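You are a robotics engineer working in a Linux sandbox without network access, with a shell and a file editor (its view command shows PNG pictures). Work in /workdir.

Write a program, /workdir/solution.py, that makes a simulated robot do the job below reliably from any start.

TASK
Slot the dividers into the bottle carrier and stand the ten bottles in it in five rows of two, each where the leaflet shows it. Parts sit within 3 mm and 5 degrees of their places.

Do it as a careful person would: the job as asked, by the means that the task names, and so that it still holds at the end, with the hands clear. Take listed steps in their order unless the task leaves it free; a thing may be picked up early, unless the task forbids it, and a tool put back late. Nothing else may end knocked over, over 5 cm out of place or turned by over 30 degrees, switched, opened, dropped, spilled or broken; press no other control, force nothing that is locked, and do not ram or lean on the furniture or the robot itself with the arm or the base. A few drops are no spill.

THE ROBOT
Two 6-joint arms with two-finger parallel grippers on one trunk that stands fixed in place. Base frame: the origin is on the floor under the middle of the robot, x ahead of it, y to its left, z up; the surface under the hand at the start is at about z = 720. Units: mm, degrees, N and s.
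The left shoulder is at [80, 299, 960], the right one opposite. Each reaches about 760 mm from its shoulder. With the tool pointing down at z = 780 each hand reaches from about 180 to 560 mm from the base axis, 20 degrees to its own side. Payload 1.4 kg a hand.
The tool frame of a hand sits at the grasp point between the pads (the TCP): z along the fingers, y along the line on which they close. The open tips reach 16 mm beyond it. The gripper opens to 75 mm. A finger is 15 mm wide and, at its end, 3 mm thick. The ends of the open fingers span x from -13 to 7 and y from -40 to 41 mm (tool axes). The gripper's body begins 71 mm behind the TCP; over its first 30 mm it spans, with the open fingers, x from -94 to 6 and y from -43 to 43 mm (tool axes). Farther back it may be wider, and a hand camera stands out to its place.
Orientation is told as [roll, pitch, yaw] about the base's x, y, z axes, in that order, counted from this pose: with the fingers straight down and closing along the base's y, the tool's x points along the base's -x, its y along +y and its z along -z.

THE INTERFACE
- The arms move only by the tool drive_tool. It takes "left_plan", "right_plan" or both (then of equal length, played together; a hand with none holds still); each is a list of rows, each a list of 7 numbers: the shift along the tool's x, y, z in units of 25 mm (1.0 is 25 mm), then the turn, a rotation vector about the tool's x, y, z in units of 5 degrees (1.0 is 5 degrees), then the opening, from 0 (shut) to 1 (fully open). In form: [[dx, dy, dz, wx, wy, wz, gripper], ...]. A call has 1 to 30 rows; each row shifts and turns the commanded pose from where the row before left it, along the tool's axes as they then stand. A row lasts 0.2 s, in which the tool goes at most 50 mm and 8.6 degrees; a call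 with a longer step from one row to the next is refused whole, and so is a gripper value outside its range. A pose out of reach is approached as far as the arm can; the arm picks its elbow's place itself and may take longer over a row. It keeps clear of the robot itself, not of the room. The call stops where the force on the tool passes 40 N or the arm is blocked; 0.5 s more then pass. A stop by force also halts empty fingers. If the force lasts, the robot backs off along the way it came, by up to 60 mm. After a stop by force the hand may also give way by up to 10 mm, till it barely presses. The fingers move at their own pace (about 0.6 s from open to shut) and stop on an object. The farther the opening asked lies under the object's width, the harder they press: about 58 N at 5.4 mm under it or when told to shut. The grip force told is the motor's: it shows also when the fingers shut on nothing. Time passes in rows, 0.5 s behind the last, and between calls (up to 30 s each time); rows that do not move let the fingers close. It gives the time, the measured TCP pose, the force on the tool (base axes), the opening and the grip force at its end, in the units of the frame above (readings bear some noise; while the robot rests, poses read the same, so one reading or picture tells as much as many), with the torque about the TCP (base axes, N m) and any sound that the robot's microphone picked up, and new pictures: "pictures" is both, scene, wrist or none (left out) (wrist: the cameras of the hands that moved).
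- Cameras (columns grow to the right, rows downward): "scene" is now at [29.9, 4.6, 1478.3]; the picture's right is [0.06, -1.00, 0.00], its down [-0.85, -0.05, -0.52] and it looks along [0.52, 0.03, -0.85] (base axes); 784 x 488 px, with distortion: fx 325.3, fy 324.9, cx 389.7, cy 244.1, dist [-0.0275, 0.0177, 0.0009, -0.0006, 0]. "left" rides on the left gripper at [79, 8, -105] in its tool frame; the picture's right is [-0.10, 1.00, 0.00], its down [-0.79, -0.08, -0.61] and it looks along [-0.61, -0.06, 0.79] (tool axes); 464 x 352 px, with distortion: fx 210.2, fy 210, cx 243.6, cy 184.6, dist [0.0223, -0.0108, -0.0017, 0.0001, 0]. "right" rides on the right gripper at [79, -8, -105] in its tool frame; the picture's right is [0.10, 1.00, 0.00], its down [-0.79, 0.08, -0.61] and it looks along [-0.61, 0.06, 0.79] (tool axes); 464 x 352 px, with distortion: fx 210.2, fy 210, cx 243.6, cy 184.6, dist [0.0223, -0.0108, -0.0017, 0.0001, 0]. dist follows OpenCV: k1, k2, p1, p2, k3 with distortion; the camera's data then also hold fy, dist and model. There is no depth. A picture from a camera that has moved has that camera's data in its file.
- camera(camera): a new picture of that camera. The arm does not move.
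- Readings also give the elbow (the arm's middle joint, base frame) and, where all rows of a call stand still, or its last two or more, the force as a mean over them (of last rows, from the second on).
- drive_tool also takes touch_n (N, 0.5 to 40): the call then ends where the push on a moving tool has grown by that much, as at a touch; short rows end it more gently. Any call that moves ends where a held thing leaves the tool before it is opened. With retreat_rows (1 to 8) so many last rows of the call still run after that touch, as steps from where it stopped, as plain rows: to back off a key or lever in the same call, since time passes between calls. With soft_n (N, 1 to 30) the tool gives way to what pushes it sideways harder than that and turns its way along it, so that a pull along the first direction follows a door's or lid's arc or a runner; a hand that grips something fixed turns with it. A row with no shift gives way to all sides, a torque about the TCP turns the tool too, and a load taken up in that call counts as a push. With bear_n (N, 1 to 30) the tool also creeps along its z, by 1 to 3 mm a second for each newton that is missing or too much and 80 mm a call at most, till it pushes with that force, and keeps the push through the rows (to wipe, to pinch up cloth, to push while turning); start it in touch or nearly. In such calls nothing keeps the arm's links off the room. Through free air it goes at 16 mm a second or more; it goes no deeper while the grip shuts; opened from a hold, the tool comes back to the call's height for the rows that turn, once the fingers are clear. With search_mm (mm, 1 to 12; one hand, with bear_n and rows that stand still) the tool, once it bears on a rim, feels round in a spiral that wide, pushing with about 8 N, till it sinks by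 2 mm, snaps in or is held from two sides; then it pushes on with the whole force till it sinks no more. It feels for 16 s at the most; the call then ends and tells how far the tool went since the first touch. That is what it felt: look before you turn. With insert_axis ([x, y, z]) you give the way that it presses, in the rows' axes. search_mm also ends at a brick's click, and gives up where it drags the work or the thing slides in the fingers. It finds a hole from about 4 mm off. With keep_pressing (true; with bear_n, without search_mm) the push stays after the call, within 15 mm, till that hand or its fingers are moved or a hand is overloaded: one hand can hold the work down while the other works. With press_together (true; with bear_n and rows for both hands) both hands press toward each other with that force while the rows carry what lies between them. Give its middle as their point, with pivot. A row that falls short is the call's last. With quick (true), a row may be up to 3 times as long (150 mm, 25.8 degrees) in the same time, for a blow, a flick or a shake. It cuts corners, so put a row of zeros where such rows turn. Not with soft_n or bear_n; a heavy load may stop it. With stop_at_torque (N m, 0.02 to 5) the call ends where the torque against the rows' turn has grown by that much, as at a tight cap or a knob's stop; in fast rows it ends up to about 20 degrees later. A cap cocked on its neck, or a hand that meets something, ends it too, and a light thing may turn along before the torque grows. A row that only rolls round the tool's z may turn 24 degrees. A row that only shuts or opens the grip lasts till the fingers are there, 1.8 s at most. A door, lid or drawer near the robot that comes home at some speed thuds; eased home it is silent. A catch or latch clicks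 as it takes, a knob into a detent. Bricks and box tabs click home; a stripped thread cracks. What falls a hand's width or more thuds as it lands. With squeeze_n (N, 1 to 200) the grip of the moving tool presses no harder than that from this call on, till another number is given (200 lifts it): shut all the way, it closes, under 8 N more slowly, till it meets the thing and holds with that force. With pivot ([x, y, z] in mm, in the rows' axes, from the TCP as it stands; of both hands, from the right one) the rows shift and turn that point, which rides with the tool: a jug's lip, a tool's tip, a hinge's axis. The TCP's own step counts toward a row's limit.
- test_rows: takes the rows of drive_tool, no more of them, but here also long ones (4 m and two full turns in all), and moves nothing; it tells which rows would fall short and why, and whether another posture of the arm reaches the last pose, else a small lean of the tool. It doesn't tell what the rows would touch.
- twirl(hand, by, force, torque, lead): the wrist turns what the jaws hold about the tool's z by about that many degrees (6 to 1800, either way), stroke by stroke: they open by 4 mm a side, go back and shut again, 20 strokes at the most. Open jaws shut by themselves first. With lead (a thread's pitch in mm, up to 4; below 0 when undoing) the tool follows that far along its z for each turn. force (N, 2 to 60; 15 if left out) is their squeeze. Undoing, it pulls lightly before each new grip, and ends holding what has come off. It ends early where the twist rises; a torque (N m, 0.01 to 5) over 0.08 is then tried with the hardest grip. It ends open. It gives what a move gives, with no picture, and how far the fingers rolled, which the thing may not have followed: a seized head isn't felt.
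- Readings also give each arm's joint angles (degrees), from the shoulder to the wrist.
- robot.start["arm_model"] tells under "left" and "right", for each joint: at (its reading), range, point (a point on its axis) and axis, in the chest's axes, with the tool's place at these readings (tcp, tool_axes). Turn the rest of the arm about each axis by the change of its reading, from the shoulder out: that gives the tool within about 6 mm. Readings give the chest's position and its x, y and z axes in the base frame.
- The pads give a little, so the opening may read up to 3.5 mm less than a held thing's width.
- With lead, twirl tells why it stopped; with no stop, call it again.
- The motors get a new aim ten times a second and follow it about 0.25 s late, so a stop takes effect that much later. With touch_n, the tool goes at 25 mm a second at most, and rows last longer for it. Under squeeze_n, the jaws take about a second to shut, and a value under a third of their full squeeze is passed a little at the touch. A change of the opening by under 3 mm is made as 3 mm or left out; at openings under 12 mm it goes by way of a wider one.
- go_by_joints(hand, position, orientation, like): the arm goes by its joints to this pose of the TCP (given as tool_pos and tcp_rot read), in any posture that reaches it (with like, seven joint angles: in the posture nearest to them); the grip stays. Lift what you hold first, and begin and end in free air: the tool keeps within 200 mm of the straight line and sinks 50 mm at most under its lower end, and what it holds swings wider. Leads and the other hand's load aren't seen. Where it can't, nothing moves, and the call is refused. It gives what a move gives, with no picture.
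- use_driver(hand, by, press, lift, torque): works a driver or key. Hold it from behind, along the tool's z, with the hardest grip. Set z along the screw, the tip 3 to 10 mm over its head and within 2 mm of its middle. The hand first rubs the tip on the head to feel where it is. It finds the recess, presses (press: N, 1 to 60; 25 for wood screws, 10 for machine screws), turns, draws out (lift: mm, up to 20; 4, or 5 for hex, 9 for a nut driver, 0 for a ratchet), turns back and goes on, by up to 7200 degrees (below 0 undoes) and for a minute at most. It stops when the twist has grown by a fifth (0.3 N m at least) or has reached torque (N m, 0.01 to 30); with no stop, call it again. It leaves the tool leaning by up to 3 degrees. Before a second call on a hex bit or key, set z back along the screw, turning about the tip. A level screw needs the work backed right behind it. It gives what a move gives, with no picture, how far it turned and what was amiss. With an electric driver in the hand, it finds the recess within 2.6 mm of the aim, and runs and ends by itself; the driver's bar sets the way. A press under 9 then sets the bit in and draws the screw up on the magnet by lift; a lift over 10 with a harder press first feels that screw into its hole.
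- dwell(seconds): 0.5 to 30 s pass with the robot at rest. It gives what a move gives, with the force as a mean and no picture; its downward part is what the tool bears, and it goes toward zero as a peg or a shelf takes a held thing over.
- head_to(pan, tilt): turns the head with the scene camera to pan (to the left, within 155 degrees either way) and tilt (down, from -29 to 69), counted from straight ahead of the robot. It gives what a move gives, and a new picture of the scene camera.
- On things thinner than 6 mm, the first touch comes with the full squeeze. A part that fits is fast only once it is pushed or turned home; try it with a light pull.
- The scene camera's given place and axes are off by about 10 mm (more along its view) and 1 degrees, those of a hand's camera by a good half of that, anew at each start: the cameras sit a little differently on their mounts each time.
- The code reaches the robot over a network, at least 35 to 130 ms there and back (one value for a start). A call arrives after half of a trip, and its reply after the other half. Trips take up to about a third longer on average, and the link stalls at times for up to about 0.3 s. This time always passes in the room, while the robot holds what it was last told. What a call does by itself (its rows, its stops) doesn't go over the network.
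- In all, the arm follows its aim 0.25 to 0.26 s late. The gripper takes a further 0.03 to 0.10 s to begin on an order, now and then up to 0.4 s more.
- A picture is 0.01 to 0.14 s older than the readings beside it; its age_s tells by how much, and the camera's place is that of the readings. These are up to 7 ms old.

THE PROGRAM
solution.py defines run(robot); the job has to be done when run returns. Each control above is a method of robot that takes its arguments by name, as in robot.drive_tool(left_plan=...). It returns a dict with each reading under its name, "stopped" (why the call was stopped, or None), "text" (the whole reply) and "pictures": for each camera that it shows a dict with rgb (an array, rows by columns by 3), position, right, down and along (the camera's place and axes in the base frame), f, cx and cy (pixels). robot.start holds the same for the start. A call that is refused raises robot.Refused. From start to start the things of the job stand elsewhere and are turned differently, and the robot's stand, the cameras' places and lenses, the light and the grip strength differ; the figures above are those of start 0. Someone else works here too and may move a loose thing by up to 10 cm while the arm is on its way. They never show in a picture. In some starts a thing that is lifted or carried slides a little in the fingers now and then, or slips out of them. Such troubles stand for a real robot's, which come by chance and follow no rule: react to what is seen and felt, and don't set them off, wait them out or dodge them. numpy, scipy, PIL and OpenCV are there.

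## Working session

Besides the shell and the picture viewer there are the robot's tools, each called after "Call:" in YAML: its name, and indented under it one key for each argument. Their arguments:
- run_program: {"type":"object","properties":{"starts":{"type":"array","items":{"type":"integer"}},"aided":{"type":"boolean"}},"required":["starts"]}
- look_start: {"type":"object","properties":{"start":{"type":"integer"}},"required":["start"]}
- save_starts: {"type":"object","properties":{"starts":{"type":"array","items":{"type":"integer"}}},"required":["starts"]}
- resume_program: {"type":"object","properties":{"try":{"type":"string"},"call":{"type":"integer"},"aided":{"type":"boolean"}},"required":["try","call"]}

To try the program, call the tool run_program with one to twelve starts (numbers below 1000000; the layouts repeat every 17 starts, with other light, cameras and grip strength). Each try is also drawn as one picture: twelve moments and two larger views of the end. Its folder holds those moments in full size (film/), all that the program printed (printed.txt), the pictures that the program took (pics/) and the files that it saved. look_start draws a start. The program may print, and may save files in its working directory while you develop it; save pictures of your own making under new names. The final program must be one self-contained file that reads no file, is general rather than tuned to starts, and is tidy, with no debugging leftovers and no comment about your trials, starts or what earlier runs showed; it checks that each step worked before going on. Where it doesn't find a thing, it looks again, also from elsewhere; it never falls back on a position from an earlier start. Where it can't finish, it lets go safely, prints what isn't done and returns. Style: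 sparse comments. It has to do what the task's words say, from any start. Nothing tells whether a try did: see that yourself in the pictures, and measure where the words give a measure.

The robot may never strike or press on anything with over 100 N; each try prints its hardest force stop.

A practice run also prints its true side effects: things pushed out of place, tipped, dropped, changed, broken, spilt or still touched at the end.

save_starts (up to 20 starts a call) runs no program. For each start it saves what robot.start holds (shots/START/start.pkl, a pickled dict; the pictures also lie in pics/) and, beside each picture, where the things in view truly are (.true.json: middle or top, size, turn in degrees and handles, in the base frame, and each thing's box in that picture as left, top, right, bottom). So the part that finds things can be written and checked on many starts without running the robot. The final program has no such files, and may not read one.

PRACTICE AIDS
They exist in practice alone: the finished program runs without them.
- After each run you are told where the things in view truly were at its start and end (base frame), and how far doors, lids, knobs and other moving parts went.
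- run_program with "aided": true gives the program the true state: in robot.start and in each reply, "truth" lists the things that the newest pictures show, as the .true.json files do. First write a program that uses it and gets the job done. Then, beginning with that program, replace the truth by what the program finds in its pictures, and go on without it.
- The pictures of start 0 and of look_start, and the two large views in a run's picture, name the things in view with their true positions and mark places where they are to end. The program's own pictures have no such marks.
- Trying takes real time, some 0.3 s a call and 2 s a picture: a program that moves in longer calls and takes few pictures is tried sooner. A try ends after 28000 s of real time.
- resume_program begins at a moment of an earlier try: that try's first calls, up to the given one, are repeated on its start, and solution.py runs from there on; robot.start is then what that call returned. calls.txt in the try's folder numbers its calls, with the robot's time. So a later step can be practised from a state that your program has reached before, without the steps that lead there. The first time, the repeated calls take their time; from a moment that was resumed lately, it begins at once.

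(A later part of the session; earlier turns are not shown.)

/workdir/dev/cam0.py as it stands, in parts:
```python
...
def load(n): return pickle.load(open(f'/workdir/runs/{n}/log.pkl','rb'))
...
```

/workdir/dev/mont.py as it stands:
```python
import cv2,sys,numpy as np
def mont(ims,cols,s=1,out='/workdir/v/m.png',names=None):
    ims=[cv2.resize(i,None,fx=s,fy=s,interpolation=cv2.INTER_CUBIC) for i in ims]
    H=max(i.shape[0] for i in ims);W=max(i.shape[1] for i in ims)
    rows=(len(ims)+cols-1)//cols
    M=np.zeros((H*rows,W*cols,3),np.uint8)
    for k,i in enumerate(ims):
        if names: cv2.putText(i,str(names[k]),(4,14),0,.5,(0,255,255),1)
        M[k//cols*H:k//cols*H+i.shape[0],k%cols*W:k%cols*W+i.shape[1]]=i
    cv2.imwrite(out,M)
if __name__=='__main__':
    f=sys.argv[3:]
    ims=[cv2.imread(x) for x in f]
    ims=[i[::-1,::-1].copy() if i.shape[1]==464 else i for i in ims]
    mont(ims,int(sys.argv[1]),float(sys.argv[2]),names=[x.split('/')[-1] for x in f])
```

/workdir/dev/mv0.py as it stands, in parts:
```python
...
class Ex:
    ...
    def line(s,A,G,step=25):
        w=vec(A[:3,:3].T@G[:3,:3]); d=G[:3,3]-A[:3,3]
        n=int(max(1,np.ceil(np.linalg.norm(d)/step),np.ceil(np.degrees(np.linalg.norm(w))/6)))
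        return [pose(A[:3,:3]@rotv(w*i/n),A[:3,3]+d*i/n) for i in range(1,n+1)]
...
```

Call:
run_program:
  starts: [14,3]
  aided: true

```text
start 14: the program ran to its end; ended at 217 s after 130 calls; force stops 0; side effects: none; picture: runs/008_start14/film.png
truly, at the start (base frame, mm): bottle carrier middle [533.0, -4.0, 771.0], turned -92.0 degrees; divider middle [560.0, 393.0, 760.0], turned -100.0 degrees; divider middle [550.0, 344.0, 760.0], turned -100.0 degrees; divider middle [541.0, 295.0, 760.0], turned -100.0 degrees; divider middle [532.0, 246.0, 760.0], turned -100.0 degrees; small black sports bottle middle [387.0, -364.0, 801.0], turned 0.0 degrees; small pink bottle middle [425.0, 342.0, 792.0], turned 27.0 degrees; small green bottle middle [559.0, -233.0, 798.0], turned 74.0 degrees; small blue bottle middle [387.0, -274.0, 793.0], turned 111.0 degrees; coral pocket flask middle [409.0, 257.0, 800.0], turned 138.0 degrees; small lilac bottle middle [559.0, -405.0, 798.0], turned -175.0 degrees; purple pocket flask middle [473.0, -233.0, 800.0], turned -138.0 degrees; small white bottle middle [441.0, 426.0, 799.0], turned -111.0 degrees; small yellow bottle middle [473.0, -405.0, 785.0], turned -64.0 degrees; small grey bottle middle [528.0, -319.0, 787.0], turned -27.0 degrees; small bottle tray middle [473.0, -319.0, 726.0], turned -90.0 degrees
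truly, at the end (base frame, mm): bottle carrier middle [533.0, -4.0, 771.0], turned -92.0 degrees; divider middle [560.0, 393.0, 760.0], turned -100.0 degrees; divider middle [550.0, 344.0, 760.0], turned -100.0 degrees; divider middle [541.0, 295.0, 760.0], turned -100.0 degrees; divider middle [532.0, 246.0, 760.0], turned -100.0 degrees; small black sports bottle middle [387.0, -364.0, 801.0], turned 0.0 degrees; small pink bottle middle [425.0, 342.0, 792.0], turned 27.0 degrees; small green bottle middle [559.0, -233.0, 798.0], turned 74.0 degrees; small blue bottle middle [387.0, -274.0, 793.0], turned 111.0 degrees; coral pocket flask middle [409.0, 257.0, 800.0], turned 138.0 degrees; small lilac bottle middle [559.0, -405.0, 798.0], turned -175.0 degrees; purple pocket flask middle [473.0, -233.0, 800.0], turned -138.0 degrees; small white bottle middle [441.0, 426.0, 799.0], turned -111.0 degrees; small yellow bottle middle [473.0, -405.0, 785.0], turned -64.0 degrees; small grey bottle middle [528.0, -319.0, 787.0], turned -27.0 degrees; divider tray middle [512.0, 326.0, 732.0], turned -100.0 degrees

start 3: the program ran to its end; ended at 219 s after 130 calls; force stops 0; side effects: none; picture: runs/008_start3/film.png
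truly, at the start (base frame, mm): bottle carrier middle [573.0, -6.0, 771.0], turned -94.0 degrees; divider middle [518.0, 395.0, 760.0], turned -91.0 degrees; divider middle [517.0, 345.0, 760.0], turned -91.0 degrees; divider middle [515.0, 295.0, 760.0], turned -91.0 degrees; divider middle [514.0, 245.0, 760.0], turned -91.0 degrees; small black sports bottle middle [399.0, -399.0, 801.0], turned 0.0 degrees; small pink bottle middle [393.0, 323.0, 792.0], turned 36.0 degrees; small green bottle middle [571.0, -268.0, 798.0], turned 74.0 degrees; small blue bottle middle [399.0, -309.0, 793.0], turned 111.0 degrees; coral pocket flask middle [391.0, 237.0, 800.0], turned 147.0 degrees; small lilac bottle middle [571.0, -440.0, 798.0], turned -175.0 degrees; purple pocket flask middle [485.0, -268.0, 800.0], turned -138.0 degrees; small white bottle middle [395.0, 409.0, 799.0], turned -102.0 degrees; small yellow bottle middle [485.0, -440.0, 785.0], turned -64.0 degrees; small grey bottle middle [540.0, -354.0, 787.0], turned -27.0 degrees; small bottle tray middle [485.0, -354.0, 726.0], turned -90.0 degrees
truly, at the end (base frame, mm): bottle carrier middle [573.0, -6.0, 771.0], turned -94.0 degrees; divider middle [518.0, 395.0, 760.0], turned -91.0 degrees; divider middle [517.0, 345.0, 760.0], turned -91.0 degrees; divider middle [515.0, 295.0, 760.0], turned -91.0 degrees; divider middle [514.0, 245.0, 760.0], turned -91.0 degrees; small black sports bottle middle [399.0, -399.0, 801.0], turned 0.0 degrees; small pink bottle middle [393.0, 323.0, 792.0], turned 36.0 degrees; small green bottle middle [571.0, -268.0, 798.0], turned 74.0 degrees; small blue bottle middle [399.0, -309.0, 793.0], turned 111.0 degrees; coral pocket flask middle [391.0, 237.0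, 800.0], turned 147.0 degrees; small lilac bottle middle [571.0, -440.0, 798.0], turned -175.0 degrees; purple pocket flask middle [485.0, -268.0, 800.0], turned -138.0 degrees; small white bottle middle [395.0, 409.0, 799.0], turned -102.0 degrees; small yellow bottle middle [485.0, -440.0, 785.0], turned -64.0 degrees; small grey bottle middle [540.0, -354.0, 787.0], turned -27.0 degrees; divider tray middle [481.0, 321.0, 732.0], turned -91.0 degrees
```

```bash
cd /workdir/runs; grep -v clip 008_start3/out.txt | cut -c1-600; grep -c clip 008_start3/out.txt; cd ../dev; cat > plot.py <<'E'
import cv2,numpy as np
from mont import mont
def scat(sets,xr,yr,title='',W=300,H=220,line=False):
    im=np.full((H,W,3),255,np.uint8)
    f=lambda x,y:(int((x-xr[0])/(xr[1]-xr[0])*W),int(H-(y-yr[0])/(yr[1]-yr[0])*H))
    for x in range(int(np.ceil(xr[0])),int(xr[1])+1): cv2.line(im,f(x,yr[0]),f(x,yr[1]),(120,)*3 if x==0 else (215,)*3)
    for y in range(int(np.ceil(yr[0])),int(yr[1])+1): cv2.line(im,f(xr[0],y),f(xr[1],y),(120,)*3 if y==0 else (215,)*3)
    for (X,Y),c in zip(sets,[(0,0,255),(255,0,0),(0,150,0),(0,0,0)]):
        for x,y in zip(X,Y): cv2.circle(im,f(x,y),2,c,-1)
    cv2.putText(im,title,(3,12),0,.45,(0,0,0));cv2.rectangle(im,(0,0),(W-1,H-1),0)
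    return im
E
python - <<'E'
from plot import *
import pickle
np.set_printoptions(precision=2,suppress=True,linewidth=170)
ims=[]
for s in(14,3):
    D=pickle.load(open(f'../runs/008_start{s}/d.pkl','rb'))
    for h in('left','right'):
        g=lambda m:np.array([d[2:] for d in D if d[0]==m and d[1]==h])
        for j in range(6): ims.append(scat([(g(m)[:,0,j],g(m)[:,1,j]) for m in('p1','p2')],(-3.3,3.3) if j else(-1.2,1.2),(-2,2) if j else (-1,1),f'{s}{h} j{j+1}'))
        for m in 'ABCD': print(s,h,m,g(m)[:,1].mean(0),g(m)[:,1].std(0))
mont(ims,6)
E
```

```text
199.7 205.52032780647278
time_s: 200.9
left_tool_pos: [416.3, 246.9, 1015.1]
left_tcp_rot: [-0.8, -25.1, -1.3]
left_ft_force: [0.3, -0.3, 1.3]
left_moment: [-0.01, -0.07, -0.04]
left_gripper_width: 75.1
left_gripper_force: 0.0
left_joint angles: [8.7, 6.0, 0.0, 91.2, 57.7, 92.4, 6.8]
left_elbow: [107.1, 293.1, 1223.1]
right_tool_pos: [602.5, -128.5, 965.2]
right_tcp_rot: [0.0, -45.8, 17.7]
right_ft_force: [-1.7, -1.1, -0.3]
right_moment: [0.0, -0.02, 0.03]
right_gripper_width: 75.1
right_gripper_force: 0.0
right_joint angles: [17.5, 36.0, 0.0, 69.9, 28.2, 89.9, -0.1]
right_elbow: [227.0, -246.9, 1173.8]
chest position: [-0.2, 0.0, 960.0]
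chest axes: [[1.0, 0.0001, -0.0001], [-0.0001, 1.0, 0.0], [0.0001, 0.0, 1.0]]
head pan, tilt: [5.9, 55.1]
0
14 left A [ 0.03  1.18 -0.68  0.52 -0.02 -0.03] [0.16 0.23 0.17 0.23 0.21 0.14]
14 left B [ 0.03  0.57 -0.31  0.28  0.    0.04] [0.09 0.14 0.39 0.21 0.09 0.07]
14 left C [-0.06  0.14 -0.47  0.39  0.1  -0.17] [0.04 0.21 0.39 0.21 0.1  0.09]
14 left D [-0.02 -0.22  0.26 -0.03  0.09 -0.19] [0.07 0.21 0.35 0.18 0.09 0.09]
14 right A [ 0.12  0.97  0.06  0.02 -0.01  0.12] [0.18 0.33 0.56 0.32 0.22 0.13]
14 right B [ 0.14  0.45  0.36 -0.12  0.08  0.13] [0.08 0.22 0.48 0.17 0.12 0.06]
14 right C [ 0.03 -0.22  0.13  0.06  0.21  0.1 ] [0.09 0.27 0.33 0.19 0.09 0.11]
14 right D [ 0.13 -0.23  0.32 -0.1   0.27  0.15] [0.05 0.07 0.33 0.19 0.07 0.11]
3 left A [ 0.11  1.19 -0.3   0.35  0.09  0.21] [0.21 0.27 0.15 0.38 0.22 0.16]
3 left B [ 0.08  0.62 -0.51  0.25  0.11  0.11] [0.09 0.16 0.17 0.17 0.08 0.06]
3 left C [-0.04 -0.1  -0.11  0.33  0.22 -0.05] [0.07 0.14 0.2  0.12 0.11 0.14]
3 left D [-0.15 -0.4   0.32  0.21  0.07 -0.1 ] [0.06 0.09 0.33 0.22 0.04 0.05]
3 right A [-0.11  0.93  0.23 -0.37 -0.23  0.1 ] [0.12 0.19 0.33 0.3  0.24 0.11]
3 right B [-0.06  0.53  0.23 -0.13 -0.03  0.03] [0.08 0.16 0.33 0.16 0.13 0.1 ]
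3 right C [-0.14 -0.07 -0.05  0.15  0.21  0.11] [0.06 0.14 0.23 0.2  0.1  0.05]
3 right D [-0.12 -0.07  0.16 -0.15  0.2   0.03] [0.04 0.07 0.2  0.17 0.09 0.1 ]
```

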